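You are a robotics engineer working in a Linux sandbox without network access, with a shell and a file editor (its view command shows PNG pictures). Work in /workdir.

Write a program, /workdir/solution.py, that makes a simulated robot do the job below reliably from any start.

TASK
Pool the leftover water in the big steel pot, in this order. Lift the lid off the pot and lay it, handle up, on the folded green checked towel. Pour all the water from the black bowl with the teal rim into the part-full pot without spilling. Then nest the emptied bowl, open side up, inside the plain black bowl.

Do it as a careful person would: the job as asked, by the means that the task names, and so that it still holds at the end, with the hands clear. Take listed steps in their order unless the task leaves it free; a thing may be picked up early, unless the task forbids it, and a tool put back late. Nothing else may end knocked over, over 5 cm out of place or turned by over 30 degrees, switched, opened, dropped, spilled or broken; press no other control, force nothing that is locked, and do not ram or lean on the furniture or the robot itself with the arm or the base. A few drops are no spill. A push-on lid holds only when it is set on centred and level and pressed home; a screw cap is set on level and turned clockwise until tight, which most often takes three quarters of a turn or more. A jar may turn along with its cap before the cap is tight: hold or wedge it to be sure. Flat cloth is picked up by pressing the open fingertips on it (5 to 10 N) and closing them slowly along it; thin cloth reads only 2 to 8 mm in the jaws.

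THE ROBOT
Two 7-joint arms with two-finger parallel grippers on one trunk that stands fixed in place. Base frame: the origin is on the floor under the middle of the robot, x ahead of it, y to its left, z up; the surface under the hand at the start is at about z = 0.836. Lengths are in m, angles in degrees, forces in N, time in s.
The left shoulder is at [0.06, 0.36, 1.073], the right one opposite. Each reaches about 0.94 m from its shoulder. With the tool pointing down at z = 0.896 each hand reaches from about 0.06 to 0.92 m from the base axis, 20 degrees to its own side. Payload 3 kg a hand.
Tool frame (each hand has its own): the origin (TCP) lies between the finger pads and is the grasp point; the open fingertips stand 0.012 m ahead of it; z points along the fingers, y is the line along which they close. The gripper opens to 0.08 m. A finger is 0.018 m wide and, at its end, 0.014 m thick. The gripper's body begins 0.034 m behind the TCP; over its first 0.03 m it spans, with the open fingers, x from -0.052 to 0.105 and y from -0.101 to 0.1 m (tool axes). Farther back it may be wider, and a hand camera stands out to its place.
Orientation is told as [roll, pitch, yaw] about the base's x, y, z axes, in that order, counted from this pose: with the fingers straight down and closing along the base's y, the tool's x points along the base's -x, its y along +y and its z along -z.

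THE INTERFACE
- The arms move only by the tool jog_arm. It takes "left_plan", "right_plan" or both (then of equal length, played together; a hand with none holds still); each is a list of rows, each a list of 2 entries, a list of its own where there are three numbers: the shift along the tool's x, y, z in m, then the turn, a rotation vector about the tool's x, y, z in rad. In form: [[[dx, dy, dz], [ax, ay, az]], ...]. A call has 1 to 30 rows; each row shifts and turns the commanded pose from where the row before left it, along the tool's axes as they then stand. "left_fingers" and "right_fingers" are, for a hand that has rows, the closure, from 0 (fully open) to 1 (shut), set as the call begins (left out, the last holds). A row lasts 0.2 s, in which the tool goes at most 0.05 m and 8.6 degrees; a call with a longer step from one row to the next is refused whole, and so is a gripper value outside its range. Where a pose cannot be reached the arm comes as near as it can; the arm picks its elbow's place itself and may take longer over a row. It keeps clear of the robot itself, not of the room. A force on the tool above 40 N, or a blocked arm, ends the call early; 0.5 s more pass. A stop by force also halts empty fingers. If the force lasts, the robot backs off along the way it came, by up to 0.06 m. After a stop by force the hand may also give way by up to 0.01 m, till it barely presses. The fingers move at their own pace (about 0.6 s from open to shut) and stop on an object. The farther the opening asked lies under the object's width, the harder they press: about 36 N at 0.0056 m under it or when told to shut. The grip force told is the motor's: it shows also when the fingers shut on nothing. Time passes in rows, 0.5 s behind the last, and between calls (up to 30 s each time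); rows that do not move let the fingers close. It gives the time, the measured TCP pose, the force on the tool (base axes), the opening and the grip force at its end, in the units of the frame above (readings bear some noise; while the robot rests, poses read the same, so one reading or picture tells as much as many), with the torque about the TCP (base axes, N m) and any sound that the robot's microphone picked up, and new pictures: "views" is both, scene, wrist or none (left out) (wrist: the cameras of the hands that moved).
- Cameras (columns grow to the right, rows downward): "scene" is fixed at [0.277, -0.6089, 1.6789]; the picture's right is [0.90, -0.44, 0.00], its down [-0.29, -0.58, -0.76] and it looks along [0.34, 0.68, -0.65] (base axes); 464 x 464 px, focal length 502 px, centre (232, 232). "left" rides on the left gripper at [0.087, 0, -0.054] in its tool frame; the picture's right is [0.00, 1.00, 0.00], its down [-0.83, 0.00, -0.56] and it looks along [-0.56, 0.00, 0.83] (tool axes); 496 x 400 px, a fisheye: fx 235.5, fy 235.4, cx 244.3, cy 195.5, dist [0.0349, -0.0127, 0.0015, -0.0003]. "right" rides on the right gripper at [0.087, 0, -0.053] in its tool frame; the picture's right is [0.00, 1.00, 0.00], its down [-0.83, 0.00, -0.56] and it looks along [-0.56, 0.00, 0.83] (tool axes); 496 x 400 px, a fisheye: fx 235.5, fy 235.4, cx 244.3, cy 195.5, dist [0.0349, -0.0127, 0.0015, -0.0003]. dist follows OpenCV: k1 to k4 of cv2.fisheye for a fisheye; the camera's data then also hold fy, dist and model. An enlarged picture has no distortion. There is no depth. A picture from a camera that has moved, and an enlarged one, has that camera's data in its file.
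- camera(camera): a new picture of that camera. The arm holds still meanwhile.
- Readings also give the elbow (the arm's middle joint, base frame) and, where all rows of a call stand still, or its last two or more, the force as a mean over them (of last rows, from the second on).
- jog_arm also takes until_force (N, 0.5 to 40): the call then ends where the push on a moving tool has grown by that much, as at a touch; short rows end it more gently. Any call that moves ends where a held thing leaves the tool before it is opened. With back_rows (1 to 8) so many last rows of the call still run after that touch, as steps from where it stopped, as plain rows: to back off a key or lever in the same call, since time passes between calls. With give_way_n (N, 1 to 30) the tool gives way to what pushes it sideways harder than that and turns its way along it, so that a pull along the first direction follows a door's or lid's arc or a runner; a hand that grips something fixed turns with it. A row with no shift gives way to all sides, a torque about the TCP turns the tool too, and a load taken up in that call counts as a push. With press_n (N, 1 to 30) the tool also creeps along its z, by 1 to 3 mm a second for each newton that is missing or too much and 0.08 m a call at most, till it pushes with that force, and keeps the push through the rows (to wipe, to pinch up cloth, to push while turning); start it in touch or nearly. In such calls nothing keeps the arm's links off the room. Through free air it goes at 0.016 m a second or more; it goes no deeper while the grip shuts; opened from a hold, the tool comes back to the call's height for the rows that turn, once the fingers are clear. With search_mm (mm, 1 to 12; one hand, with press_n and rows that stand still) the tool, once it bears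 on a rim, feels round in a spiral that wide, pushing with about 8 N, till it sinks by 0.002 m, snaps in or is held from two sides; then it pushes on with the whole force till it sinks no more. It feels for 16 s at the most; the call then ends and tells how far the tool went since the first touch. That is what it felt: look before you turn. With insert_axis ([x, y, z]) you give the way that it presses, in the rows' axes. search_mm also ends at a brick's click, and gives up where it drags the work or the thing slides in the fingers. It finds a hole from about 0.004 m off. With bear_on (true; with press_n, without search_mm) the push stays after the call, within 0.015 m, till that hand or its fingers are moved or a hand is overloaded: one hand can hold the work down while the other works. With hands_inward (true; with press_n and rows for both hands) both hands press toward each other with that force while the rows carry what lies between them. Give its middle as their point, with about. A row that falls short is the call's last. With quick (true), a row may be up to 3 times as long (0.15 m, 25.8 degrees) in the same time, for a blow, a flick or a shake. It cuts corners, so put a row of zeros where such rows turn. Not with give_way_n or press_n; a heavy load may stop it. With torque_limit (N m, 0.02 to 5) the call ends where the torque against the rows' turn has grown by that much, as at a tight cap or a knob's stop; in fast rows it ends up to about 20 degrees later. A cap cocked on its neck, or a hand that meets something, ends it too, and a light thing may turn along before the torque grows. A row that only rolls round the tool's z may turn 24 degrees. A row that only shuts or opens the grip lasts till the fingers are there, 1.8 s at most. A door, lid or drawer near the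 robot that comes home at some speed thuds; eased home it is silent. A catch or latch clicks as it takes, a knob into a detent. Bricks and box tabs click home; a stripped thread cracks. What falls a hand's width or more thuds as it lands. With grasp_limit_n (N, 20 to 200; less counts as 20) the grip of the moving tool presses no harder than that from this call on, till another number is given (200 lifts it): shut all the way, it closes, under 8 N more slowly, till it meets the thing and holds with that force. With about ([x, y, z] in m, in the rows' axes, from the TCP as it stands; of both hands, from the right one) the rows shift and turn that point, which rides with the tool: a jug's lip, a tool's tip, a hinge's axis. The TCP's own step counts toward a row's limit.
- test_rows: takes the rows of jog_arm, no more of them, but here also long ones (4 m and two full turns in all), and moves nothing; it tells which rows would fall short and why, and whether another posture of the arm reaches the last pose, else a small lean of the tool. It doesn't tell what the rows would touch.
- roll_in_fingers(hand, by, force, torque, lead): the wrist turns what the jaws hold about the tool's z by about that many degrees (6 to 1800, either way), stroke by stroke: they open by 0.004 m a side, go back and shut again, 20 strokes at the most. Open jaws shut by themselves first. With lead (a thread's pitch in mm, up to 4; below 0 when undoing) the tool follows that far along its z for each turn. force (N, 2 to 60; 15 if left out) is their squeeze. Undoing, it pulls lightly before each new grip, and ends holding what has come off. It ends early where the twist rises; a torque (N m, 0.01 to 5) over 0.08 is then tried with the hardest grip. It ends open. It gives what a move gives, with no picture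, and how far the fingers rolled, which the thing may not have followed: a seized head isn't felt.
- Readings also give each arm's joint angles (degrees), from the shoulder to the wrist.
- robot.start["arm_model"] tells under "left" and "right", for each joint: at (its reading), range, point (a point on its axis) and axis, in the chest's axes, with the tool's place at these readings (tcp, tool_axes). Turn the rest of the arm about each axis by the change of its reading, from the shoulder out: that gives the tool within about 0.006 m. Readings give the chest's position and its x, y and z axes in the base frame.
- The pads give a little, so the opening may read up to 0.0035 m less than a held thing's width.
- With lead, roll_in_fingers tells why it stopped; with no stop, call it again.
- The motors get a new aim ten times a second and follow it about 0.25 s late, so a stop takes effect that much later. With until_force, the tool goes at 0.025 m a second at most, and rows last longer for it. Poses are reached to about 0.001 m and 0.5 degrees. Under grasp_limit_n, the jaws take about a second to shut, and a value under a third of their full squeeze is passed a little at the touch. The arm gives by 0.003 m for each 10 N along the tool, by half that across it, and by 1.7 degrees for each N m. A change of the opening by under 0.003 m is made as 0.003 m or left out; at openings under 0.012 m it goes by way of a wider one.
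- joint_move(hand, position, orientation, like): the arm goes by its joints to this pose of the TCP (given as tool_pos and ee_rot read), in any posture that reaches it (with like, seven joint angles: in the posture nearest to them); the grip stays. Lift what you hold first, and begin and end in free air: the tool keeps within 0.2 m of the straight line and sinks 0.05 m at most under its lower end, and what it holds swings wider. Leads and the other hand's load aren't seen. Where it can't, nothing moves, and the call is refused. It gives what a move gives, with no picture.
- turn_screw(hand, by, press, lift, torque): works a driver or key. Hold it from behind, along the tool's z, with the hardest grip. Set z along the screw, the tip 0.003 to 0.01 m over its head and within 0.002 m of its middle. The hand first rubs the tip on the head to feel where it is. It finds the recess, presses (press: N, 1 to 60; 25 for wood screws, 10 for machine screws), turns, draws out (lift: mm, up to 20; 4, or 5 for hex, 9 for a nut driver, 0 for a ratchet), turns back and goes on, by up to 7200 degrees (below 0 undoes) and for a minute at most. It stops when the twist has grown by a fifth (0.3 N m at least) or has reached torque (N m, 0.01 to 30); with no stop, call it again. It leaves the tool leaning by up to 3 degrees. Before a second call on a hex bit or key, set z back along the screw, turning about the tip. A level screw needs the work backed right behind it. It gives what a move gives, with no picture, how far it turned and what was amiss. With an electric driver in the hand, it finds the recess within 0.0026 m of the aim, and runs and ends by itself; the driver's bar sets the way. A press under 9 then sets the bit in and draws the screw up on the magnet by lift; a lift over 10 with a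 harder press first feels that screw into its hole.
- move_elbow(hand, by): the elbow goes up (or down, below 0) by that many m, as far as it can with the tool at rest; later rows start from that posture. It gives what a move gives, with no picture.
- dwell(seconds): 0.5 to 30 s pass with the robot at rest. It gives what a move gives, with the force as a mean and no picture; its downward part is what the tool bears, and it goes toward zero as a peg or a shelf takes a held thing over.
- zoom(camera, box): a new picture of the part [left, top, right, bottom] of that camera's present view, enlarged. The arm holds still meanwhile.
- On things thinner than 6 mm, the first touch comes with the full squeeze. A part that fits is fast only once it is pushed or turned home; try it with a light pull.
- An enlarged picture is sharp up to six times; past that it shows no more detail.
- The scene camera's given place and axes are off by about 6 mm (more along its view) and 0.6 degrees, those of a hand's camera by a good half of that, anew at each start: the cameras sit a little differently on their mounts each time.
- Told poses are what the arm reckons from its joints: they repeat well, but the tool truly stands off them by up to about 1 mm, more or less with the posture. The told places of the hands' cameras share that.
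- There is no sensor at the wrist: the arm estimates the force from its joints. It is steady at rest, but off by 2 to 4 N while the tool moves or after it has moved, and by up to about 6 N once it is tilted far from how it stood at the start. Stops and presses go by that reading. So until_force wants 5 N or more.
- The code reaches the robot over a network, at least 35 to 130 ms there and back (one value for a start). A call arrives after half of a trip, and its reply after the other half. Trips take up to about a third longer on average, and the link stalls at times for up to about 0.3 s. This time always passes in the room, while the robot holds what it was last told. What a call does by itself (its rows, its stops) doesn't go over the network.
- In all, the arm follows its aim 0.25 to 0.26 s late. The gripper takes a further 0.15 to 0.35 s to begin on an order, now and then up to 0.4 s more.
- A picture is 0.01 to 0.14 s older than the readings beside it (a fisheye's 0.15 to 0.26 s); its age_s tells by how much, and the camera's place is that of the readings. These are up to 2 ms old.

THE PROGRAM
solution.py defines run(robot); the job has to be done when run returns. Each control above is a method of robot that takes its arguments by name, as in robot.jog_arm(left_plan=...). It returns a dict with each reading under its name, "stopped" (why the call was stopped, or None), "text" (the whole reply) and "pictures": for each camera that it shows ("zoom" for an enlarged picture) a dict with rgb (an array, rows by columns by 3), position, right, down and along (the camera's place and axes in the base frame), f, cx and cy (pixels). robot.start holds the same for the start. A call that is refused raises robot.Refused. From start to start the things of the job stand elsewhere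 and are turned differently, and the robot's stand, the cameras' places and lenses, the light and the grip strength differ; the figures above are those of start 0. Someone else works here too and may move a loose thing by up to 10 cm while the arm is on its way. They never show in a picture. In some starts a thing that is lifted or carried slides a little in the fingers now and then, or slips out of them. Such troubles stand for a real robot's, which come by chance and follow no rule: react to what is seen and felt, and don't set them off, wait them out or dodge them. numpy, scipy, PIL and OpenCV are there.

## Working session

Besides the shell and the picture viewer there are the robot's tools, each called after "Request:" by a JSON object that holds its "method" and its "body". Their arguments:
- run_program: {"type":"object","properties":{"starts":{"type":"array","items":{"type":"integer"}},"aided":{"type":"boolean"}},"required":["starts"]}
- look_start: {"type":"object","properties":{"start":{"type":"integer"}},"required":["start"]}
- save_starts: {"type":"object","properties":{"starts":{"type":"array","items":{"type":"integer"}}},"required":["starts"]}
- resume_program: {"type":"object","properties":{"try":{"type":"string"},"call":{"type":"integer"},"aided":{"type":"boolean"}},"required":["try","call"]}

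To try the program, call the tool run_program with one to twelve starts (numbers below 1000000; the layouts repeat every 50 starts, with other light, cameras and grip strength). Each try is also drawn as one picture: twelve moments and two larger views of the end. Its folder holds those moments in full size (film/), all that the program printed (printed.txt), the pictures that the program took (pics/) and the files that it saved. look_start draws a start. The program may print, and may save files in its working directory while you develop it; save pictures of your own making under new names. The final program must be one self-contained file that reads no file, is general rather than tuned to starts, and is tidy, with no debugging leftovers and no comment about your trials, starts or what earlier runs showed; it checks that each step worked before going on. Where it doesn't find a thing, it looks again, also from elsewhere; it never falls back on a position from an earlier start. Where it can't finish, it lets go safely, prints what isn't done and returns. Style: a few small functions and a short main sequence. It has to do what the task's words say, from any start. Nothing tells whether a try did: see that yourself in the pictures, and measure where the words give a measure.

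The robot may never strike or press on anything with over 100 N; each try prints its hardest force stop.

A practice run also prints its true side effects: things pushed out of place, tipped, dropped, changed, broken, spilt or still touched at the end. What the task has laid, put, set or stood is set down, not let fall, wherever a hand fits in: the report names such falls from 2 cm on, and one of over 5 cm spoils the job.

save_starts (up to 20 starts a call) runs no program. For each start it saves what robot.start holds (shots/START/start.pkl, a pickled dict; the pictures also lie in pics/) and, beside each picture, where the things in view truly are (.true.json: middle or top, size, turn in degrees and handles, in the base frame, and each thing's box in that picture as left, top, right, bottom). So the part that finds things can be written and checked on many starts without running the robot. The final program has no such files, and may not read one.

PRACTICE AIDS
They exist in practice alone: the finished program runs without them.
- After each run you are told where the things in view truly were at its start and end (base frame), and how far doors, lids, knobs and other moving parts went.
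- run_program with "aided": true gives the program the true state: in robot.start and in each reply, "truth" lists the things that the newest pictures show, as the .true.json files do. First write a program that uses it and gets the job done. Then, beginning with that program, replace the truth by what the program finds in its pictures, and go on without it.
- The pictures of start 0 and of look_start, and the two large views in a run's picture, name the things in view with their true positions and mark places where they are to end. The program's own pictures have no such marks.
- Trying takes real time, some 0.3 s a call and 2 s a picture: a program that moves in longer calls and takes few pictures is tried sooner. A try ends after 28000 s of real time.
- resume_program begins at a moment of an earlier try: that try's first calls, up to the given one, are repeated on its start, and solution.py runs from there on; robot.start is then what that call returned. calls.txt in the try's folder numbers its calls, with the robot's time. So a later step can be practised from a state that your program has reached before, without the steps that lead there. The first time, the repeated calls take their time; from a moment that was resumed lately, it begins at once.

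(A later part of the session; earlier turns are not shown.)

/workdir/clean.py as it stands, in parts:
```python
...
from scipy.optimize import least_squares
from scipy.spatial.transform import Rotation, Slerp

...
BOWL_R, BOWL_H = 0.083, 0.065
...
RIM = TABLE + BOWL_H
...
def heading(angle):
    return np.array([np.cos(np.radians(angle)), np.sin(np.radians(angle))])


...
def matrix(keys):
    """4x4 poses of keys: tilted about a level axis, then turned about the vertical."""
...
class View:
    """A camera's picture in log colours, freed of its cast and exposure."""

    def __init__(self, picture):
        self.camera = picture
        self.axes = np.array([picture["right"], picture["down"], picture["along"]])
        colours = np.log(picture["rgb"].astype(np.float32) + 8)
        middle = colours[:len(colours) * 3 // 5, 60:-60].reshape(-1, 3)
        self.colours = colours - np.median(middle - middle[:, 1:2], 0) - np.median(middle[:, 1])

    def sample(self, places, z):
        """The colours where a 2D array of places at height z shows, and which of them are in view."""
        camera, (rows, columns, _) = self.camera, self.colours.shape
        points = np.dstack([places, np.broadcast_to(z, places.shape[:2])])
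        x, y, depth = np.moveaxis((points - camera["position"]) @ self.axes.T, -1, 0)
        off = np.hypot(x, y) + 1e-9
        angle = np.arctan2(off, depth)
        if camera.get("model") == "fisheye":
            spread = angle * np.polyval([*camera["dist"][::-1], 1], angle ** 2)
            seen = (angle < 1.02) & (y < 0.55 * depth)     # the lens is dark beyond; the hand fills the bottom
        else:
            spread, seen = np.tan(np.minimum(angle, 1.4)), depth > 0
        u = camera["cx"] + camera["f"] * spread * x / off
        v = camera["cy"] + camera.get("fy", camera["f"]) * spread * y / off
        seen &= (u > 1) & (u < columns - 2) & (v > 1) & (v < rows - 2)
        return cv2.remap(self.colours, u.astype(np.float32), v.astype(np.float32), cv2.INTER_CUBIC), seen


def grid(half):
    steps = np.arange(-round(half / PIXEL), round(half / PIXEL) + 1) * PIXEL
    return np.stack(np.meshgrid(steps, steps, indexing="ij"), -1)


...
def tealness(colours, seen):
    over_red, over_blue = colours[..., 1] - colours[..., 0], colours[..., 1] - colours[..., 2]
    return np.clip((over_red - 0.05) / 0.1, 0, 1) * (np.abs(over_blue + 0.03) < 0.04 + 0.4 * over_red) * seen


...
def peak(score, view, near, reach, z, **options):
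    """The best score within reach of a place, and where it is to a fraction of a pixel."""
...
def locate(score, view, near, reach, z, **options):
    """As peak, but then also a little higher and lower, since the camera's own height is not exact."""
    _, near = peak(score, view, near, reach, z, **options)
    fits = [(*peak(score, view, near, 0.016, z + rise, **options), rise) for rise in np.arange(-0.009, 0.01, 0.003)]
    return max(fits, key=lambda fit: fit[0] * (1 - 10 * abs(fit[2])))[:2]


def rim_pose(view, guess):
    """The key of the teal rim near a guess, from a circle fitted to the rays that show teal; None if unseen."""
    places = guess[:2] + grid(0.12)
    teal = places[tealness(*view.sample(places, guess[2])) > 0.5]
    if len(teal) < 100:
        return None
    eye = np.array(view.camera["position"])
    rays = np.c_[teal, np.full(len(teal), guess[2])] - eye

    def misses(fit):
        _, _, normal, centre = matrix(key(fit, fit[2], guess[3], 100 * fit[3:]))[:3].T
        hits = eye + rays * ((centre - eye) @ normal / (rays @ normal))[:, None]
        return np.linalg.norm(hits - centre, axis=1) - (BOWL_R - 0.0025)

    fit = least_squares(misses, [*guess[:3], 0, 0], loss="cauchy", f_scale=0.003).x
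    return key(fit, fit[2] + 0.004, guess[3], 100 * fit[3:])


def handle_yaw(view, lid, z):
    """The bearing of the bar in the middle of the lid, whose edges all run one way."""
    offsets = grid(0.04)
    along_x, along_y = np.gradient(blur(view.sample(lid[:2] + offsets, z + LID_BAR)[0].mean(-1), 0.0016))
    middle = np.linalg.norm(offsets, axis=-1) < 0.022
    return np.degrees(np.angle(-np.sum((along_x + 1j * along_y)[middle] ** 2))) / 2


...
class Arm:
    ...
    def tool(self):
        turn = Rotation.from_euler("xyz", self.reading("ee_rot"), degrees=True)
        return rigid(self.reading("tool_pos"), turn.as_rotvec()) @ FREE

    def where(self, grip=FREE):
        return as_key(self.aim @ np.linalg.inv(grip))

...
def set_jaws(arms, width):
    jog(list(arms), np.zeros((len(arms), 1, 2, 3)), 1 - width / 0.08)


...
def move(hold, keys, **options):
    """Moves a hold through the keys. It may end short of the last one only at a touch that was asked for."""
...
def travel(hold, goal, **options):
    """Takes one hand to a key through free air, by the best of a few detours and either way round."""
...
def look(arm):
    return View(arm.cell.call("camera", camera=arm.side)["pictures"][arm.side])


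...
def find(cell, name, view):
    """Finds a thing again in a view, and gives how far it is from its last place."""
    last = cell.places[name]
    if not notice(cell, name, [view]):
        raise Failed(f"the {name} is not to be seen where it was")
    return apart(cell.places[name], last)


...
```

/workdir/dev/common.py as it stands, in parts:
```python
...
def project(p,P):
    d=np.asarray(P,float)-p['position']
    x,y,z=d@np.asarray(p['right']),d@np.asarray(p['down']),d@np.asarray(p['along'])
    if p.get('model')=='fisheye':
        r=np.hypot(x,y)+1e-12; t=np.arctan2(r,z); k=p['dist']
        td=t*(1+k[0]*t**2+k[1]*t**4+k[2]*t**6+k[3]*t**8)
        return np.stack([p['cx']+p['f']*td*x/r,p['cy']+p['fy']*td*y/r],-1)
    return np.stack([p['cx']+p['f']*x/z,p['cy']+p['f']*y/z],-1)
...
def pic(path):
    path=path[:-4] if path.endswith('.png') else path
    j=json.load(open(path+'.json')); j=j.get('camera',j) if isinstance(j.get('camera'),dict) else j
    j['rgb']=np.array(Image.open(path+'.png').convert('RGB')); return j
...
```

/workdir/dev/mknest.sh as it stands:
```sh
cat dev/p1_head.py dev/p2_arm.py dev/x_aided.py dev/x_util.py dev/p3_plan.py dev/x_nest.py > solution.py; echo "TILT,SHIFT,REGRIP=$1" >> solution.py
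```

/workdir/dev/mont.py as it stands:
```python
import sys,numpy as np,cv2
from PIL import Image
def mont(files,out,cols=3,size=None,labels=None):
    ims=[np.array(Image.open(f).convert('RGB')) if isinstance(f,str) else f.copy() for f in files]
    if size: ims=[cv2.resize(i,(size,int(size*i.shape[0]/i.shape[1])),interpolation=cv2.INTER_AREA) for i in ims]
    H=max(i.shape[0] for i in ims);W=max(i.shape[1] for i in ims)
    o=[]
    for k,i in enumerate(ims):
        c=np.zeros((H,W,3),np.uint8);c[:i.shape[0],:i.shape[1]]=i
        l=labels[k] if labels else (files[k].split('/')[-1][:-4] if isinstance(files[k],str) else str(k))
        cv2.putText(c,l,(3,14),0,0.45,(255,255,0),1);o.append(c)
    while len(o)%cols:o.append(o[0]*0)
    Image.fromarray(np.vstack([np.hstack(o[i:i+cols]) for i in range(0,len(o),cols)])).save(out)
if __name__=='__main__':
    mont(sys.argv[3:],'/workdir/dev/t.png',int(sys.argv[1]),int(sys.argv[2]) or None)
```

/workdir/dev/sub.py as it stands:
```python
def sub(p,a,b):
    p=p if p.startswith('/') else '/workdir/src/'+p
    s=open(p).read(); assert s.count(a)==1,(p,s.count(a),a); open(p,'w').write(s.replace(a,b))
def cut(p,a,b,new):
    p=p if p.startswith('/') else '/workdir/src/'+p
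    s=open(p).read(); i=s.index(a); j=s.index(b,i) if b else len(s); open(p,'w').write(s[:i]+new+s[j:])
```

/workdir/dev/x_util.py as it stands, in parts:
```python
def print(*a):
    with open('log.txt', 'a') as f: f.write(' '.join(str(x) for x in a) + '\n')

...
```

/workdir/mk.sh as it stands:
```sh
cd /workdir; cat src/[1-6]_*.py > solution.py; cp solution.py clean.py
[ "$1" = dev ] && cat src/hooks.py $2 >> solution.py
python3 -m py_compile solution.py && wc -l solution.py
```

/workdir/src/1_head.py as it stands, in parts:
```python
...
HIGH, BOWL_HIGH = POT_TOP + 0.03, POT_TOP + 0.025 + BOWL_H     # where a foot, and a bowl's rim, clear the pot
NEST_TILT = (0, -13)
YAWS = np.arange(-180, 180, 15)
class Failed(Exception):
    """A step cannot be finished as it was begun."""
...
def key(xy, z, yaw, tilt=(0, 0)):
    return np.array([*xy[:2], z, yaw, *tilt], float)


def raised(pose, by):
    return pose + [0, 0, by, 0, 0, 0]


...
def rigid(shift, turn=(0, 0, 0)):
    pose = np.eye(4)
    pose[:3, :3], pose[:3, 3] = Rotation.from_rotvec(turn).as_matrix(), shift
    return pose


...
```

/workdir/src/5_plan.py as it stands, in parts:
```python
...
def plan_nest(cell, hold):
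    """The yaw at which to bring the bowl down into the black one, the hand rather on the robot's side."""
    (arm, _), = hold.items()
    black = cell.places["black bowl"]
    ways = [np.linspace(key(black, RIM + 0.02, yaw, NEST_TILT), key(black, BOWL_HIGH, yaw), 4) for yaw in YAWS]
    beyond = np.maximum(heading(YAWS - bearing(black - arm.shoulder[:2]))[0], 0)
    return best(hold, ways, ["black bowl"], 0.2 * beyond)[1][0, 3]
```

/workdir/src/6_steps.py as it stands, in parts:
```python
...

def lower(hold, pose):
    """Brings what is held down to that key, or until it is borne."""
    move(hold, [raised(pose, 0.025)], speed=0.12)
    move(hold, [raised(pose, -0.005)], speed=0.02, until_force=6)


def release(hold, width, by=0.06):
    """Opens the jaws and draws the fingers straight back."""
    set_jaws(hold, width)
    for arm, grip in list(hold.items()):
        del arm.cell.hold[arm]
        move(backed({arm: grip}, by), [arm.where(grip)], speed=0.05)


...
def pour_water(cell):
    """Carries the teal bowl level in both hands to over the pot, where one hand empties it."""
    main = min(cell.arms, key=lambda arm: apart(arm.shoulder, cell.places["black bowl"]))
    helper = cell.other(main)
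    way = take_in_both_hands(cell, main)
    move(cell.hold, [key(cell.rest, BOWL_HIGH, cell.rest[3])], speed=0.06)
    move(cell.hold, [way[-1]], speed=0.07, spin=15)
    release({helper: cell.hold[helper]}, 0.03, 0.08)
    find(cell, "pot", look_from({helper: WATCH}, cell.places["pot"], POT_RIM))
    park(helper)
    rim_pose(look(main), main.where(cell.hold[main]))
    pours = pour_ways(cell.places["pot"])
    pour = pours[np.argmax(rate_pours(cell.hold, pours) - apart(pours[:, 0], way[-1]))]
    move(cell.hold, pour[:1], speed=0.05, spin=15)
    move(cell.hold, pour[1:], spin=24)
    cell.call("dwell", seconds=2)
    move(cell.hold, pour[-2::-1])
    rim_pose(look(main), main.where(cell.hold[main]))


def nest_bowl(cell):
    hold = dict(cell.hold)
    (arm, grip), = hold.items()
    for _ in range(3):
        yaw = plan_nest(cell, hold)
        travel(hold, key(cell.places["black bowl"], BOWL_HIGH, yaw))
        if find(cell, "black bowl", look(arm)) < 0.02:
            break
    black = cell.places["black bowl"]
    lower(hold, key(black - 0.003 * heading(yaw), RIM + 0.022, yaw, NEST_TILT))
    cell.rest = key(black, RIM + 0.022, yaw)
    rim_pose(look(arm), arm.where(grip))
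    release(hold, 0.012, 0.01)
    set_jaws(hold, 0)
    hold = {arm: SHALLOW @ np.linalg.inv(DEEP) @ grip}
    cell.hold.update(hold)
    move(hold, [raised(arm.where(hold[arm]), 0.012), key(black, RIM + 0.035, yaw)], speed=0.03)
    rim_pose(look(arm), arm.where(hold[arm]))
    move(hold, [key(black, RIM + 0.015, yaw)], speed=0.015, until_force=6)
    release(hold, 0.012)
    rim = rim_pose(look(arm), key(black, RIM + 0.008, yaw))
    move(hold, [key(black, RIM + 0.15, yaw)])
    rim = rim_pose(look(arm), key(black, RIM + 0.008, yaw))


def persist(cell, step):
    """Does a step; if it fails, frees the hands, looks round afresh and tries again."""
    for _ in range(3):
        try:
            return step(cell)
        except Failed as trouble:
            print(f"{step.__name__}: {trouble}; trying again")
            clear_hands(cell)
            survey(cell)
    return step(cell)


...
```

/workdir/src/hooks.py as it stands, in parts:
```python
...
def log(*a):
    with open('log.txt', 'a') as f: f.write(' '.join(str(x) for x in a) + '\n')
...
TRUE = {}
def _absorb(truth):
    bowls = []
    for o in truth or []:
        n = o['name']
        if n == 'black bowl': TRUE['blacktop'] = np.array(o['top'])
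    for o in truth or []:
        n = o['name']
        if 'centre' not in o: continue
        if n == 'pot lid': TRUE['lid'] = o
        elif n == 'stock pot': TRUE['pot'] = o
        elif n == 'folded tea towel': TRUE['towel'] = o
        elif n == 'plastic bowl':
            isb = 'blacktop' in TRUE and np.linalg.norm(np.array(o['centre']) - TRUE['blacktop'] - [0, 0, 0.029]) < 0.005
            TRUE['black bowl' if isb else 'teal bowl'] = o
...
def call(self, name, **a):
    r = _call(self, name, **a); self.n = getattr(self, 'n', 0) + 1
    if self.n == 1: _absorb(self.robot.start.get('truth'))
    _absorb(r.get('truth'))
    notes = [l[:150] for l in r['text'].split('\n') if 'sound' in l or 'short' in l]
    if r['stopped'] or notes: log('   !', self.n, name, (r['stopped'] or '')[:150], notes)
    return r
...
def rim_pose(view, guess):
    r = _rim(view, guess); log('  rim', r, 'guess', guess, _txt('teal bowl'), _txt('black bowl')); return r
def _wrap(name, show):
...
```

View /workdir/dev/t.png

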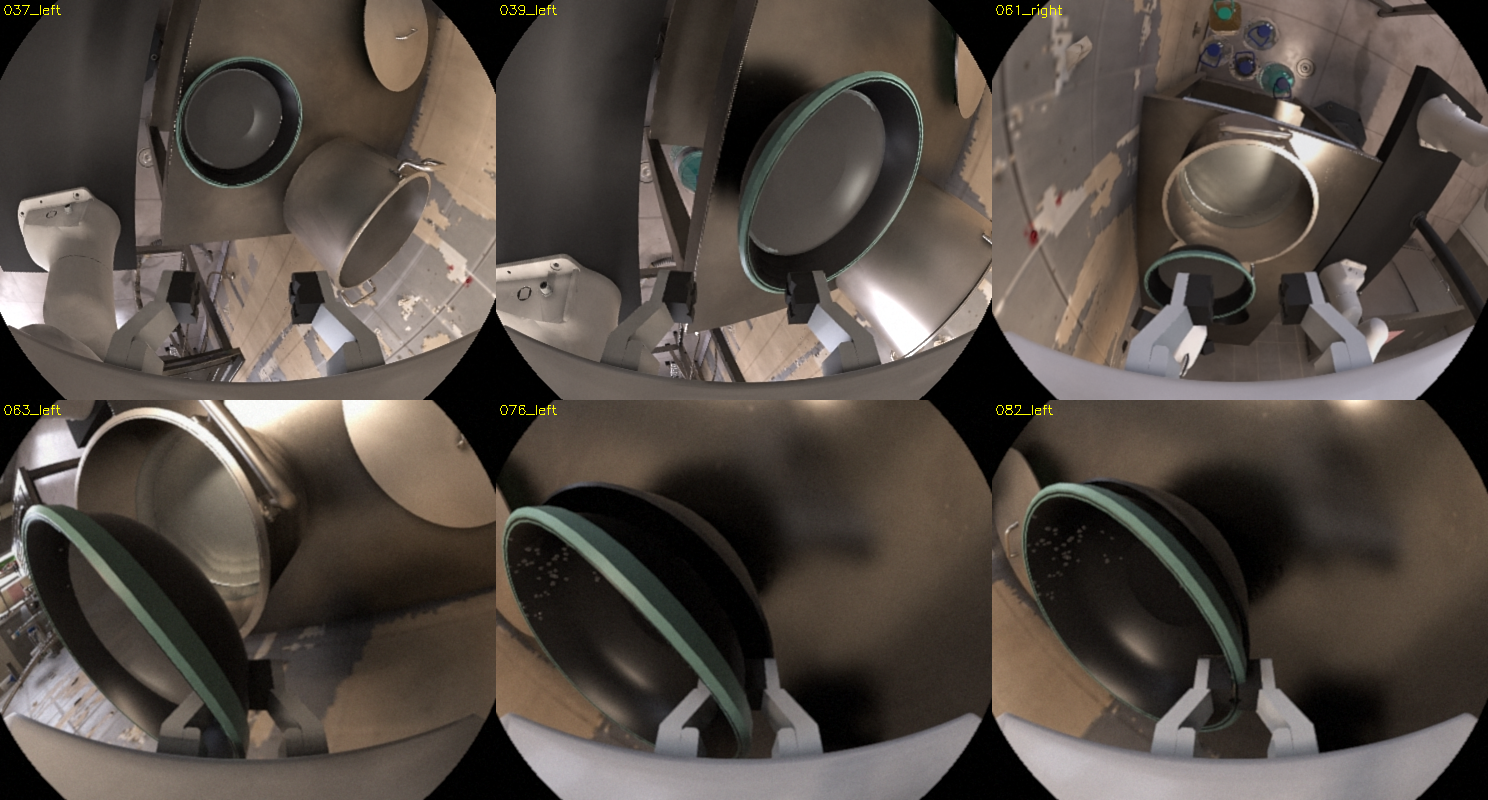

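```bash
cd /workdir; cat > dev/t_teal.py <<'E'
import sys,glob; sys.path.insert(0,'/workdir/dev')
from common import *
from mont import mont
exec(open('/workdir/clean.py').read())
ims=[]
for f in sys.argv[1:]:
    p=pic(f); v=View(p); t=tealness(v.colours,True)
    ims.append((np.dstack([t]*3)*255).astype(np.uint8))
    c=np.log(p['rgb']+8.); m=c[:240,60:-60].reshape(-1,3); print(f,np.median(m-m[:,1:2],0).round(2), 'hand',np.median((c-c[...,1:2])[385:,200:300].reshape(-1,3),0).round(2))
mont(ims,'/workdir/dev/t.png',3,400)
E
python3 dev/t_teal.py runs/023_start5/pics/03[79]_left.png runs/023_start0/pics/0{39,63,76,89}_left.png
```

```text
runs/023_start5/pics/037_left.png [ 0.11  0.   -0.1 ] hand [ 0.1   0.   -0.08]
runs/023_start5/pics/039_left.png [ 0.08  0.   -0.07] hand [ 0.08  0.   -0.07]
runs/023_start0/pics/039_left.png [ 0.12  0.   -0.13] hand [ 0.12  0.   -0.12]
runs/023_start0/pics/063_left.png [ 0.13  0.   -0.15] hand [ 0.1   0.   -0.09]
runs/023_start0/pics/076_left.png [ 0.13  0.   -0.14] hand [0.04 0.   0.01]
runs/023_start0/pics/089_left.png [ 0.15  0.   -0.16] hand [0.05 0.   0.  ]
```

View /workdir/dev/t.png

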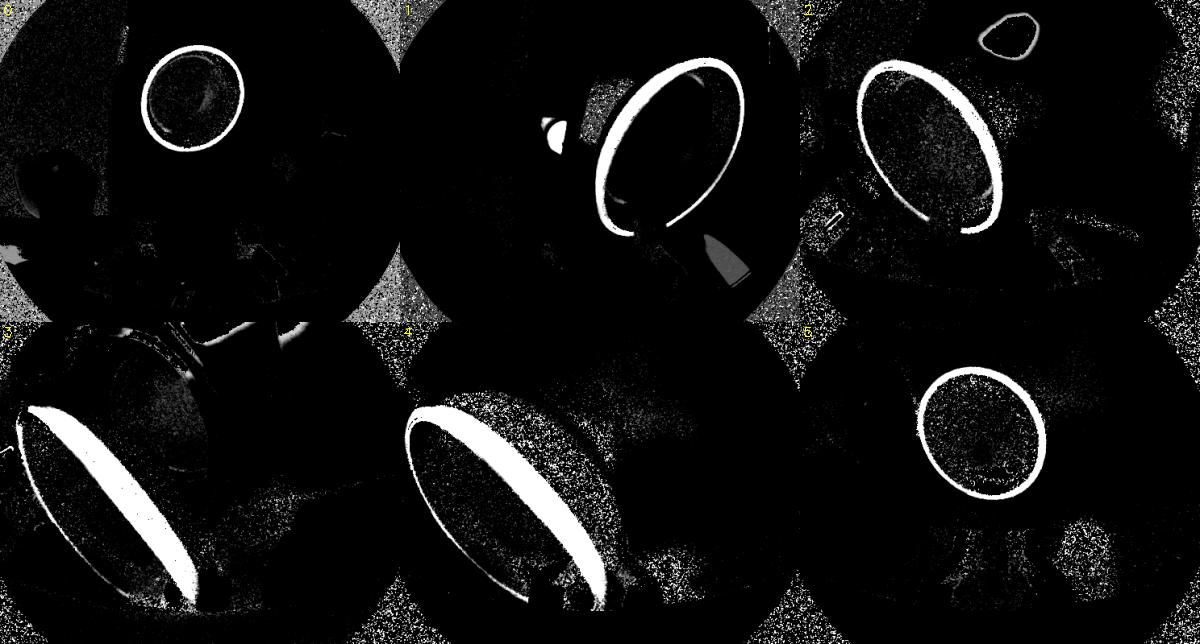

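```bash
cd /workdir; cat > dev/t_ov.py <<'E'
import sys,glob; sys.path.insert(0,'/workdir/dev')
from common import *
from mont import mont
exec(open('/workdir/clean.py').read())
ims=[]
for f,c in (('runs/023_start5/pics/039_left.png',(0.281,-0.097)),('runs/023_start0/pics/039_left.png',(0.363,0.285))):
    p=pic(f); v=View(p); im=p['rgb'].copy(); print(p['position'],p['age_s'])
    for u in project(p,np.c_[c+0.083*heading(np.arange(0,360,6)).T,np.full(60,0.901)]): cv2.circle(im,tuple(int(x) for x in u),1,(255,0,0),-1)
    ims.append(im)
    g=c+grid(0.16); t=tealness(*v.sample(g,RIM-0.004)); o=(np.dstack([t]*3)*255).astype(np.uint8).copy(); cv2.circle(o,(80,80),40,(255,0,0),1); ims.append(cv2.resize(o,(400,400)))
    for dz in np.arange(-0.012,0.013,0.004): print(round(dz,3),peak(score_teal,v,np.array(c),0.13,RIM+dz))
mont(ims,'/workdir/dev/t.png',4,400)
E
python3 dev/t_ov.py
```

```text
[0.1418, -0.0458, 0.9803] 0.181
-0.012 (np.float32(0.24526137), array([ 0.34922021, -0.12355362]))
-0.008 (np.float32(0.2667394), array([ 0.33723567, -0.11742962]))
-0.004 (np.float32(0.27913347), array([ 0.32538378, -0.11118838]))
0.0 (np.float32(0.27052987), array([ 0.31306391, -0.10447861]))
0.004 (np.float32(0.19538528), array([ 0.29212518, -0.09829861]))
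0.008 (np.float32(0.5300314), array([ 0.27988571, -0.09795464]))
0.012 (np.float32(0.6498172), array([ 0.27330134, -0.09681541]))
[0.3818, 0.4332, 0.9803] 0.235
-0.012 (np.float32(0.23441133), array([0.34366479, 0.24892107]))
-0.008 (np.float32(0.24287339), array([0.34643569, 0.25991605]))
-0.004 (np.float32(0.39590907), array([0.35399701, 0.27634843]))
0.0 (np.float32(0.6458177), array([0.35992627, 0.28491675]))
0.004 (np.float32(0.68584865), array([0.36142491, 0.29055532]))
0.008 (np.float32(0.37092367), array([0.36754344, 0.29741713]))
0.012 (np.float32(0.09162715), array([0.37764812, 0.30940591]))
```

View /workdir/dev/t.png

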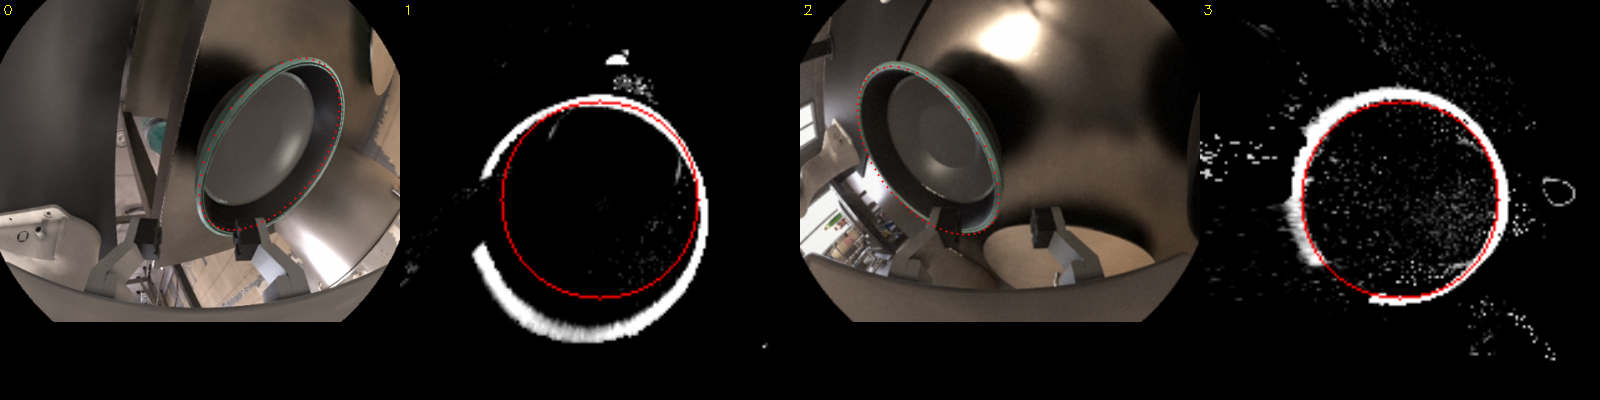

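```bash
cd /workdir/dev; python3 - <<'E'
from sub import *
cut('2_eyes.py','    def sample(self','def grid(','''    def project(self, points):
        """The pixels (column, row) where points show, and which of them are in clear view."""
        camera, (rows, columns, _) = self.camera, self.colours.shape
        x, y, depth = np.moveaxis((points - camera["position"]) @ self.axes.T, -1, 0)
        off = np.hypot(x, y) + 1e-9
        angle = np.arctan2(off, depth)
        spread = angle * np.polyval([*camera["dist"][::-1], 1], angle ** 2) / off
        u, v = camera["cx"] + camera["f"] * spread * x, camera["cy"] + camera["fy"] * spread * y
        clear = (angle < 1.02) & (y < 0.55 * depth)     # the lens is dark beyond; the hand fills the bottom
        return np.stack([u, v], -1), clear & (u > 1) & (u < columns - 2) & (v > 1) & (v < rows - 2)

    def sample(self, places, z):
        """The colours of a 2D array of places at height z, and which of them are in view."""
        pixels, seen = self.project(np.dstack([places, np.full(places.shape[:2], z)]))
        return cv2.remap(self.colours, pixels.astype(np.float32), None, cv2.INTER_CUBIC), seen


''')
sub('2_eyes.py','''"""A camera's picture in log colours, freed of its cast and exposure."""''','''"""A hand camera's picture in log colours, freed of its cast and exposure."""''')
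sub('2_eyes.py','''    fits = [(*peak(score, view, near, 0.016, z + rise, **options), rise) for rise in np.arange(-0.009, 0.01, 0.003)]''','''    fits = [(*peak(score, view, near, 0.05, z + rise, **options), rise) for rise in np.arange(-0.012, 0.013, 0.003)]''')
cut('2_eyes.py','def rim_pose','def handle_yaw','''def rim_pose(view, guess):
    """The key of the teal rim near a guess, fitted to the picture, and the share of it that shows as teal."""
    teal = tealness(cv2.GaussianBlur(view.colours, (0, 0), 1) - [0, 0.04, 0.04], view.colours[..., 1] > -1) > 0.5
    depth = cv2.distanceTransform(teal.astype(np.uint8), cv2.DIST_L2, 5)
    spine = cKDTree(np.argwhere(teal & (depth > 0.9 * cv2.dilate(depth, np.ones((3, 3)))))[:, ::-1])
    circle = np.c_[(BOWL_R - 0.0015) * heading(np.arange(0, 360, 3)).T, np.full(120, -0.003), np.ones(120)]

    def pose(fit):
        return guess + np.insert(fit, 3, 0) * [1, 1, 1, 0, 600, 600]

    def misses(fit):
        pixels, _ = view.project((circle @ matrix(pose(fit)).T)[:, :3])
        return np.minimum(spine.query(pixels[seen])[0], 100)

    fit, seen = np.zeros(5), view.project((circle @ matrix(guess).T)[:, :3])[1]
    for scale in (12, 2):
        fit = least_squares(misses, fit, loss="cauchy", f_scale=scale, diff_step=None, x_scale=0.01).x
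    return pose(fit), np.mean(misses(fit) < 4)


''')
sub('1_head.py','from scipy.spatial.transform','from scipy.spatial import cKDTree\nfrom scipy.spatial.transform')
E
cd ..; bash mk.sh; cat > dev/t_rim.py <<'E'
import sys,glob,time; sys.path.insert(0,'/workdir/dev')
from common import *
from mont import mont
exec(open('/workdir/clean.py').read())
np.set_printoptions(precision=3,suppress=True,linewidth=200)
P='runs/023_start0/pics/%03d_left.png'
cases=[(P%63,[0.656,0.008,1.137,60,0,0],'0.660 .005 1.1335 t3'),(P%70,[0.652,-0.004,1.137,90,0,0],'.656 -.006 1.1395 t3'),(P%76,[0.495,0.522,0.924,120,-0.3,-12.9],'.497 .528 .895c t9'),(P%82,[0.494,0.524,0.936,120,0,0],''),(P%87,[0.494,0.524,0.909,120,0,0],'.497 .522 .909'),(P%89,[0.494,0.524,0.909,120,0,0],'.497 .522 .909'),
 (P%37,[0.359,0.289,0.901,45,0,0],'.363 .285 .901'),(P%39,[0.359,0.289,0.901,45,0,0],'.363 .285 .901'),('runs/023_start5/pics/039_left.png',[0.279,-0.099,0.901,45,0,0],'.281 -.097 .901')]
ims=[]
for f,g,t in cases:
    p=pic(f); v=View(p); t0=time.time(); g=np.array(g,float); r,sh=rim_pose(v,g); print(f[-12:],r,'%.2f'%sh,t,'%.2fs'%(time.time()-t0))
    sp=[np.abs(rim_pose(v,g+d)[0]-r).max() for d in ([0.008,0,0,0,0,0],[0,-0.008,0.005,0,0,0],[0,0,-0.012,0,0,10],[0,0,0,0,10,0])]; print('    spread',np.array(sp))
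    im=p['rgb'].copy(); c=np.c_[0.0815*heading(np.arange(0,360,6)).T,np.full(60,-0.003),np.ones(60)]@matrix(r).T
    for u in project(p,c[:,:3]): cv2.circle(im,tuple(int(round(x)) for x in u),1,(255,0,0),-1)
    ims.append(im)
mont(ims[:6],'/workdir/dev/t.png',3,None)
E
python3 dev/t_rim.py
```

```text
846 solution.py
063_left.png [ 0.64  -0.032  1.119 60.    -1.102  1.903] 0.90 0.660 .005 1.1335 t3 0.38s
    spread [1.479 1.479 2.052 3.962]
070_left.png [ 0.657 -0.03   1.129 90.     0.495  8.672] 0.82 .656 -.006 1.1395 t3 0.30s
    spread [2.498 0.611 1.512 4.901]
076_left.png [  0.533   0.475   0.893 120.     -2.307   0.986] 0.93 .497 .528 .895c t9 0.28s
    spread [0.495 2.394 6.414 9.294]
082_left.png [  0.498   0.519   0.922 120.      0.964   2.225] 0.86  0.08s
    spread [0.335 0.212 2.143 1.919]
087_left.png [  0.496   0.521   0.909 120.      0.111  -0.582] 0.98 .497 .522 .909 0.08s
    spread [0.    0.135 0.135 0.019]
089_left.png [  0.495   0.519   0.909 120.      0.199  -0.34 ] 1.00 .497 .522 .909 0.10s
    spread [0.046 0.    0.038 0.   ]
037_left.png [ 0.36   0.287  0.902 45.     0.304 -0.411] 0.99 .363 .285 .901 0.10s
    spread [0.316 0.33  0.    0.327]
039_left.png [ 0.361  0.287  0.902 45.    -0.07   0.158] 0.82 .363 .285 .901 0.10s
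    spread [0.069 0.    0.069 0.   ]
039_left.png [ 0.278 -0.098  0.908 45.    -1.351 -0.957] 0.82 .281 -.097 .901 0.11s
    spread [0.136 0.    0.    0.   ]
```

```bash
cd /workdir/dev; python3 - <<'E'
from sub import *
cut('2_eyes.py','def rim_pose','def handle_yaw','''def rim_pose(view, guess):
    """The key of the teal rim near a guess, fitted to the picture, and the share of it that shows as teal."""
    colours = cv2.GaussianBlur(view.colours, (0, 0), 1)
    teal = tealness(colours - [0, 0.03, 0.03], colours.mean(-1) > -0.7) > 0.5
    depth = cv2.distanceTransform(teal.astype(np.uint8), cv2.DIST_L2, 5)
    spine = np.argwhere(teal & (depth >= cv2.dilate(depth, np.ones((3, 3))) - 0.5))[:, ::-1]
    circle = np.c_[(BOWL_R - 0.0015) * heading(np.arange(0, 360, 0.5)).T, np.full(720, -0.003), np.ones(720)]

    def pose(fit):
        return guess + np.insert(fit, 3, 0) * [1, 1, 1, 0, 600, 600]

    def pixels(fit):
        return view.project((circle @ matrix(pose(fit)).T)[:, :3])[0]

    fit = np.zeros(5)
    for scale in (15, 5, 2):
        near = spine[cKDTree(pixels(fit)).query(spine)[0] < 4 * scale]
        if len(near) < 50:
            return guess, 0
        fit = least_squares(lambda fit: cKDTree(pixels(fit)).query(near)[0], fit,
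                            loss="cauchy", f_scale=scale, x_scale=0.01, max_nfev=30).x
    return pose(fit), np.mean(cKDTree(np.argwhere(teal)[:, ::-1]).query(pixels(fit))[0] < 3)


''')
E
cd ..; bash mk.sh; python3 dev/t_rim.py
```

```text
850 solution.py
063_left.png [ 0.654  0.     1.13  60.     0.278 -1.237] 0.63 0.660 .005 1.1335 t3 0.30s
    spread [0.099 0.064 0.    0.   ]
070_left.png [ 0.655 -0.008  1.136 90.    -0.049  5.324] 0.64 .656 -.006 1.1395 t3 0.21s
    spread [0.204 0.191 0.191 0.192]
076_left.png [  0.498   0.522   0.925 120.     -1.033  -7.859] 0.70 .497 .528 .895c t9 0.37s
    spread [0.071 0.    0.005 0.   ]
082_left.png [  0.495   0.523   0.926 120.     -0.323   0.18 ] 0.79  0.20s
    spread [0. 0. 0. 0.]
087_left.png [  0.496   0.521   0.909 120.     -0.003  -0.367] 1.00 .497 .522 .909 0.14s
    spread [0.   0.05 0.   0.  ]
089_left.png [  0.495   0.52    0.91  120.      0.602  -0.535] 1.00 .497 .522 .909 0.13s
    spread [0. 0. 0. 0.]
037_left.png [ 0.359  0.287  0.902 45.     0.196 -1.052] 1.00 .363 .285 .901 0.15s
    spread [0.019 0.019 0.003 0.019]
039_left.png [ 0.361  0.286  0.901 45.    -0.107  0.439] 0.88 .363 .285 .901 0.17s
    spread [0.006 0.002 0.002 0.002]
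039_left.png [ 0.278 -0.098  0.908 45.    -1.521 -0.93 ] 0.83 .281 -.097 .901 0.14s
    spread [0.002 0.002 0.002 0.   ]
```

View /workdir/dev/t.png

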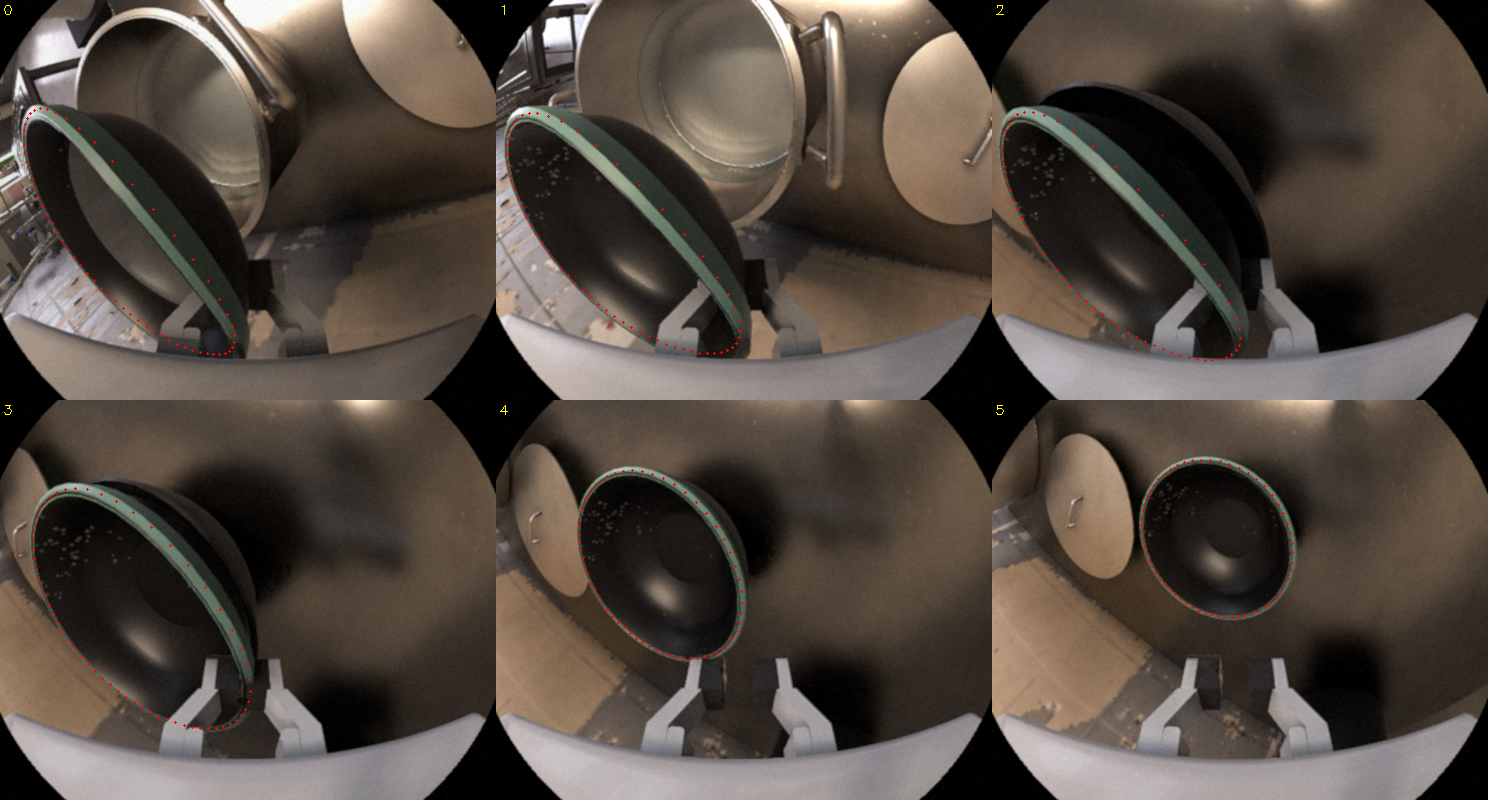

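```bash
cd /workdir/dev; python3 - <<'E'
from sub import *
sub('1_head.py','NEST_TILT = (0, -13)','NEST_TILT = (0, -9)')
sub('6_steps.py','''def lower(hold, pose):''','''def gauge(cell, view):
    """Corrects the one hand's grip by where its camera shows the bowl, which may have slid in the fingers."""
    (arm, grip), = cell.hold.items()
    pose, shown = rim_pose(view, arm.where(grip))
    if shown < 0.35:
        raise Failed("the bowl is not to be seen in the hand")
    cell.hold[arm] = np.linalg.inv(matrix(pose)) @ arm.tool()
    return pose


def lower(hold, pose):''')
sub('6_steps.py','''    rim_pose(look(main), main.where(cell.hold[main]))
    pours =''','''    gauge(cell, look(main))
    pours =''')
sub('6_steps.py','''    move(cell.hold, pour[-2::-1])
    rim_pose(look(main), main.where(cell.hold[main]))
''','''    tipped = np.hypot(*gauge(cell, look(main))[4:])
    move(cell.hold, pour[-2::-1])
    if tipped < 75:
        raise Failed("the bowl did not tip far enough")
''')
cut('6_steps.py','def nest_bowl','def persist','''def nest_bowl(cell):
    (arm, _), = cell.hold.items()
    for _ in range(3):
        yaw = plan_nest(cell, cell.hold)
        travel(cell.hold, key(cell.places["black bowl"], BOWL_HIGH, yaw))
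        view = look(arm)
        if find(cell, "black bowl", view) < 0.02:
            break
    gauge(cell, view)
    black, hold = cell.places["black bowl"], dict(cell.hold)
    cell.rest = key(black - 0.003 * heading(yaw), RIM + 0.024, yaw, NEST_TILT)
    lower(hold, cell.rest)
    rim_pose(look(arm), arm.where(hold[arm]))
    release(hold, 0.012, 0.01)
    set_jaws(hold, 0)
    cell.hold[arm] = rigid([0, 0, 0.016]) @ hold[arm]
    pose = gauge(cell, look(arm))
    move(cell.hold, [raised(pose, 0.01), key(black, RIM + 0.028, yaw)], speed=0.03)
    rim_pose(look(arm), arm.where(cell.hold[arm]))
    move(cell.hold, [key(black, RIM + 0.008, yaw)], speed=0.015, until_force=6)
    hold = dict(cell.hold)
    rim_pose(look(arm), arm.where(hold[arm]))
    release(hold, 0.012)
    rim = rim_pose(look(arm), key(black, RIM + 0.008, yaw))
    move(hold, [key(black, RIM + 0.15, yaw)])
    rim = rim_pose(look(arm), key(black, RIM + 0.008, yaw))


''')
sub('hooks.py',"np.linalg.norm(np.array(o['centre']) - TRUE['blacktop'] - [0, 0, 0.029]) < 0.005","np.linalg.norm(np.array(o['centre'][:2]) - TRUE['blacktop'][:2]) < 0.02 and o['centre'][2] < 0.8735")
sub('hooks.py',"log('  rim', r, 'guess', guess,","log('  rim', r[0], '%.2f' % r[1], 'off', (r[0] - guess) * [1000, 1000, 1000, 0, 1, 1] // 1,")
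sub('hooks.py',"    if r['stopped'] or notes:","    if (r['stopped'] and 'as much as was asked' not in r['stopped']) or notes:")
E
cd ..; bash mk.sh dev; cat > sm.sh <<'E'
# summary of a run: bash sm.sh 024
for d in $(ls -d /workdir/runs/$1_start* | sort -V); do echo "== ${d##*/}"; grep -E "${2:-FAILED|!|poor|plan_carry|DONE nest}" $d/log.txt | cut -c1-${3:-200}; done
E
```

```text
942 solution.py
```

Request:
{"method": "run_program", "body": {"starts": [1,2,5,11,24,25,33,36], "aided": true}}

```text
start 1: the program ran to its end; ended at 184 s after 73 calls; force stops 0; side effects: none; picture: runs/024_start1/film.png
truly, at the start (base frame, m): pot lid middle [0.562, -0.168, 1.026], turned -130.0 degrees; folded tea towel middle [0.63, 0.141, 0.844], turned 169.0 degrees; plastic bowl middle [0.282, 0.092, 0.869], turned 94.0 degrees; stock pot middle [0.562, -0.168, 0.942], turned -82.0 degrees; black bowl top [0.314, 0.329, 0.84], turned 166.0 degrees
truly, at the end (base frame, m): pot lid middle [0.629, 0.138, 0.87], turned 0.0 degrees; plastic bowl middle [0.309, 0.326, 0.877], turned 98.0 degrees; stock pot middle [0.562, -0.168, 0.942], turned -82.0 degrees; black bowl top [0.31, 0.326, 0.84], turned 165.0 degrees; plastic bowl middle [0.31, 0.326, 0.869], turned 165.0 degrees

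start 2: the program ran to its end; ended at 178 s after 73 calls; force stops 0; side effects: none; picture: runs/024_start2/film.png
truly, at the start (base frame, m): pot lid middle [0.562, -0.118, 1.026], turned -130.0 degrees; folded tea towel middle [0.708, 0.282, 0.844], turned -10.0 degrees; plastic bowl middle [0.351, 0.182, 0.869], turned 79.0 degrees; stock pot middle [0.562, -0.118, 0.942], turned -82.0 degrees; black bowl top [0.471, 0.512, 0.84], turned 19.0 degrees
truly, at the end (base frame, m): pot lid middle [0.668, 0.281, 0.87], turned -15.0 degrees; plastic bowl middle [0.474, 0.506, 0.877], turned 157.0 degrees; stock pot middle [0.562, -0.118, 0.942], turned -82.0 degrees; black bowl top [0.474, 0.506, 0.84], turned 22.0 degrees; plastic bowl middle [0.474, 0.506, 0.869], turned 22.0 degrees

start 5: the program ran to its end; ended at 501 s after 166 calls; force stops 0; side effects: none; picture: runs/024_start5/film.png
truly, at the start (base frame, m): pot lid middle [0.562, -0.218, 1.026], turned -130.0 degrees; folded tea towel middle [0.595, 0.162, 0.844], turned 48.0 degrees; plastic bowl middle [0.281, -0.097, 0.869], turned -95.0 degrees; stock pot middle [0.562, -0.218, 0.942], turned -82.0 degrees; black bowl top [0.297, 0.228, 0.84], turned -37.0 degrees
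truly, at the end (base frame, m): pot lid middle [0.597, 0.169, 0.87], turned -135.0 degrees; folded tea towel middle [0.595, 0.162, 0.844], turned 48.0 degrees; plastic bowl middle [0.275, 0.027, 0.869], turned -86.0 degrees; stock pot middle [0.562, -0.218, 0.942], turned -82.0 degrees; black bowl top [0.297, 0.228, 0.84], turned -37.0 degrees; rag bag middle [0.62, 0.72, 0.962], turned -70.0 degrees
pour_water: the pot is not to be seen where it was; trying again
pour_water: the pot is not to be seen where it was; trying again
pour_water: the pot is not to be seen where it was; trying again
Not done: pour_water, nest_bowl (the pot is not to be seen where it was)

start 11: the program crashed; ended at 233 s after 80 calls; force stops 0; side effects: black bowl is still touched; picture: runs/024_start11/film.png
truly, at the start (base frame, m): pot lid middle [0.597, -0.269, 1.026], turned -175.0 degrees; folded tea towel middle [0.878, 0.016, 0.844], turned 64.0 degrees; plastic bowl middle [0.499, -0.015, 0.869], turned 136.0 degrees; stock pot middle [0.597, -0.269, 0.942], turned -127.0 degrees; black bowl top [0.725, 0.244, 0.84], turned -52.0 degrees
truly, at the end (base frame, m): pot lid middle [0.873, 0.012, 0.87], turned 150.0 degrees; plastic bowl middle [0.651, -0.234, 1.099], turned -147.0 degrees; stock pot middle [0.597, -0.269, 0.942], turned -127.0 degrees; black bowl top [0.725, 0.244, 0.84], turned -52.0 degrees
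pour_water: stopped in row 13 (right hand): the arm was blocked; the commanded pose is now the measured one; trying again
Traceback (most recent call last):
  File "solution.py", line 858, in run
    persist(cell, steps[0])
    ~~~~~~~^^^^^^^^^^^^^^^^
  File "solution.py", line 844, in persist
    return step(cell)
  File "solution.py", line 922, in g
    try: r = f(*a, **k)
             ~^^^^^^^^^
  File "solution.py", line 798, in pour_water
    find(cell, "pot", look_from({helper: WATCH}, cell.places["pot"], POT_RIM))
                      ~~~~~~~~~^^^^^^^^^^^^^^^^^^^^^^^^^^^^^^^^^^^^^^^^^^^^^^
  File "solution.py", line 542, in look_from
    travel(hold, best(hold, [[key(place, z, yaw)] for yaw in YAWS], from_here=True)[1][0])
                 ~~~~^^^^^^^^^^^^^^^^^^^^^^^^^^^^^^^^^^^^^^^^^^^^^^^^^^^^^^^^^^^^^^
  File "solution.py", line 941, in best
    if from_here and r[0] < 0.3: log('  poor travel %.2f' % r[0], r[1][0], r[1][7], r[1][-1])
                                                                           ~~~~^^^
IndexError: list index out of range

start 24: the program ran to its end; ended at 188 s after 75 calls; force stops 0; side effects: none; picture: runs/024_start24/film.png
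truly, at the start (base frame, m): pot lid middle [0.562, -0.168, 1.026], turned -130.0 degrees; folded tea towel middle [0.658, 0.234, 0.844], turned -1.0 degrees; plastic bowl middle [0.31, -0.102, 0.869], turned 89.0 degrees; stock pot middle [0.562, -0.168, 0.942], turned -82.0 degrees; black bowl top [0.291, 0.24, 0.84], turned -149.0 degrees
truly, at the end (base frame, m): pot lid middle [0.66, 0.232, 0.87], turned 15.0 degrees; plastic bowl middle [0.293, 0.243, 0.879], turned 9.0 degrees; stock pot middle [0.562, -0.168, 0.942], turned -82.0 degrees; black bowl top [0.291, 0.244, 0.84], turned -149.0 degrees

start 25: the program ran to its end; ended at 194 s after 74 calls; force stops 0; side effects: none; picture: runs/024_start25/film.png
truly, at the start (base frame, m): pot lid middle [0.562, -0.318, 1.026], turned -130.0 degrees; folded tea towel middle [0.699, 0.171, 0.844], turned -79.0 degrees; plastic bowl middle [0.32, -0.12, 0.869], turned -90.0 degrees; stock pot middle [0.562, -0.318, 0.942], turned -82.0 degrees; black bowl top [0.293, 0.154, 0.84], turned 7.0 degrees
truly, at the end (base frame, m): pot lid middle [0.66, 0.161, 0.87], turned -135.0 degrees; plastic bowl middle [0.295, 0.157, 0.879], turned -13.0 degrees; stock pot middle [0.562, -0.318, 0.942], turned -82.0 degrees; black bowl top [0.295, 0.159, 0.84], turned 9.0 degrees; rag bag middle [0.62, 0.62, 0.962], turned -70.0 degrees; black tub middle [0.62, 0.62, 0.915], turned -90.0 degrees

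start 33: the program ran to its end; ended at 187 s after 75 calls; force stops 0; side effects: none; picture: runs/024_start33/film.png
truly, at the start (base frame, m): pot lid middle [0.612, -0.168, 1.026], turned -130.0 degrees; folded tea towel middle [0.642, 0.419, 0.844], turned -111.0 degrees; plastic bowl middle [0.337, -0.16, 0.869], turned 163.0 degrees; stock pot middle [0.612, -0.168, 0.942], turned -82.0 degrees; black bowl top [0.401, 0.32, 0.84], turned -112.0 degrees
truly, at the end (base frame, m): pot lid middle [0.638, 0.414, 0.87], turned 30.0 degrees; plastic bowl middle [0.402, 0.317, 0.877], turned 161.0 degrees; stock pot middle [0.612, -0.168, 0.942], turned -82.0 degrees; black bowl top [0.402, 0.317, 0.84], turned -109.0 degrees; plastic bowl middle [0.402, 0.317, 0.869], turned -109.0 degrees

start 36: the program ran to its end; ended at 179 s after 74 calls; force stops 0; side effects: none; picture: runs/024_start36/film.png
truly, at the start (base frame, m): pot lid middle [0.562, -0.068, 1.026], turned -130.0 degrees; folded tea towel middle [0.687, 0.406, 0.844], turned -29.0 degrees; plastic bowl middle [0.306, -0.033, 0.869], turned 87.0 degrees; stock pot middle [0.562, -0.068, 0.942], turned -82.0 degrees; black bowl top [0.358, 0.384, 0.84], turned -74.0 degrees
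truly, at the end (base frame, m): pot lid middle [0.656, 0.392, 0.87], turned 0.0 degrees; plastic bowl middle [0.356, 0.379, 0.878], turned 80.0 degrees; stock pot middle [0.562, -0.068, 0.942], turned -82.0 degrees; black bowl top [0.354, 0.378, 0.84], turned -78.0 degrees; plastic bowl middle [0.354, 0.378, 0.869], turned -78.0 degrees
```

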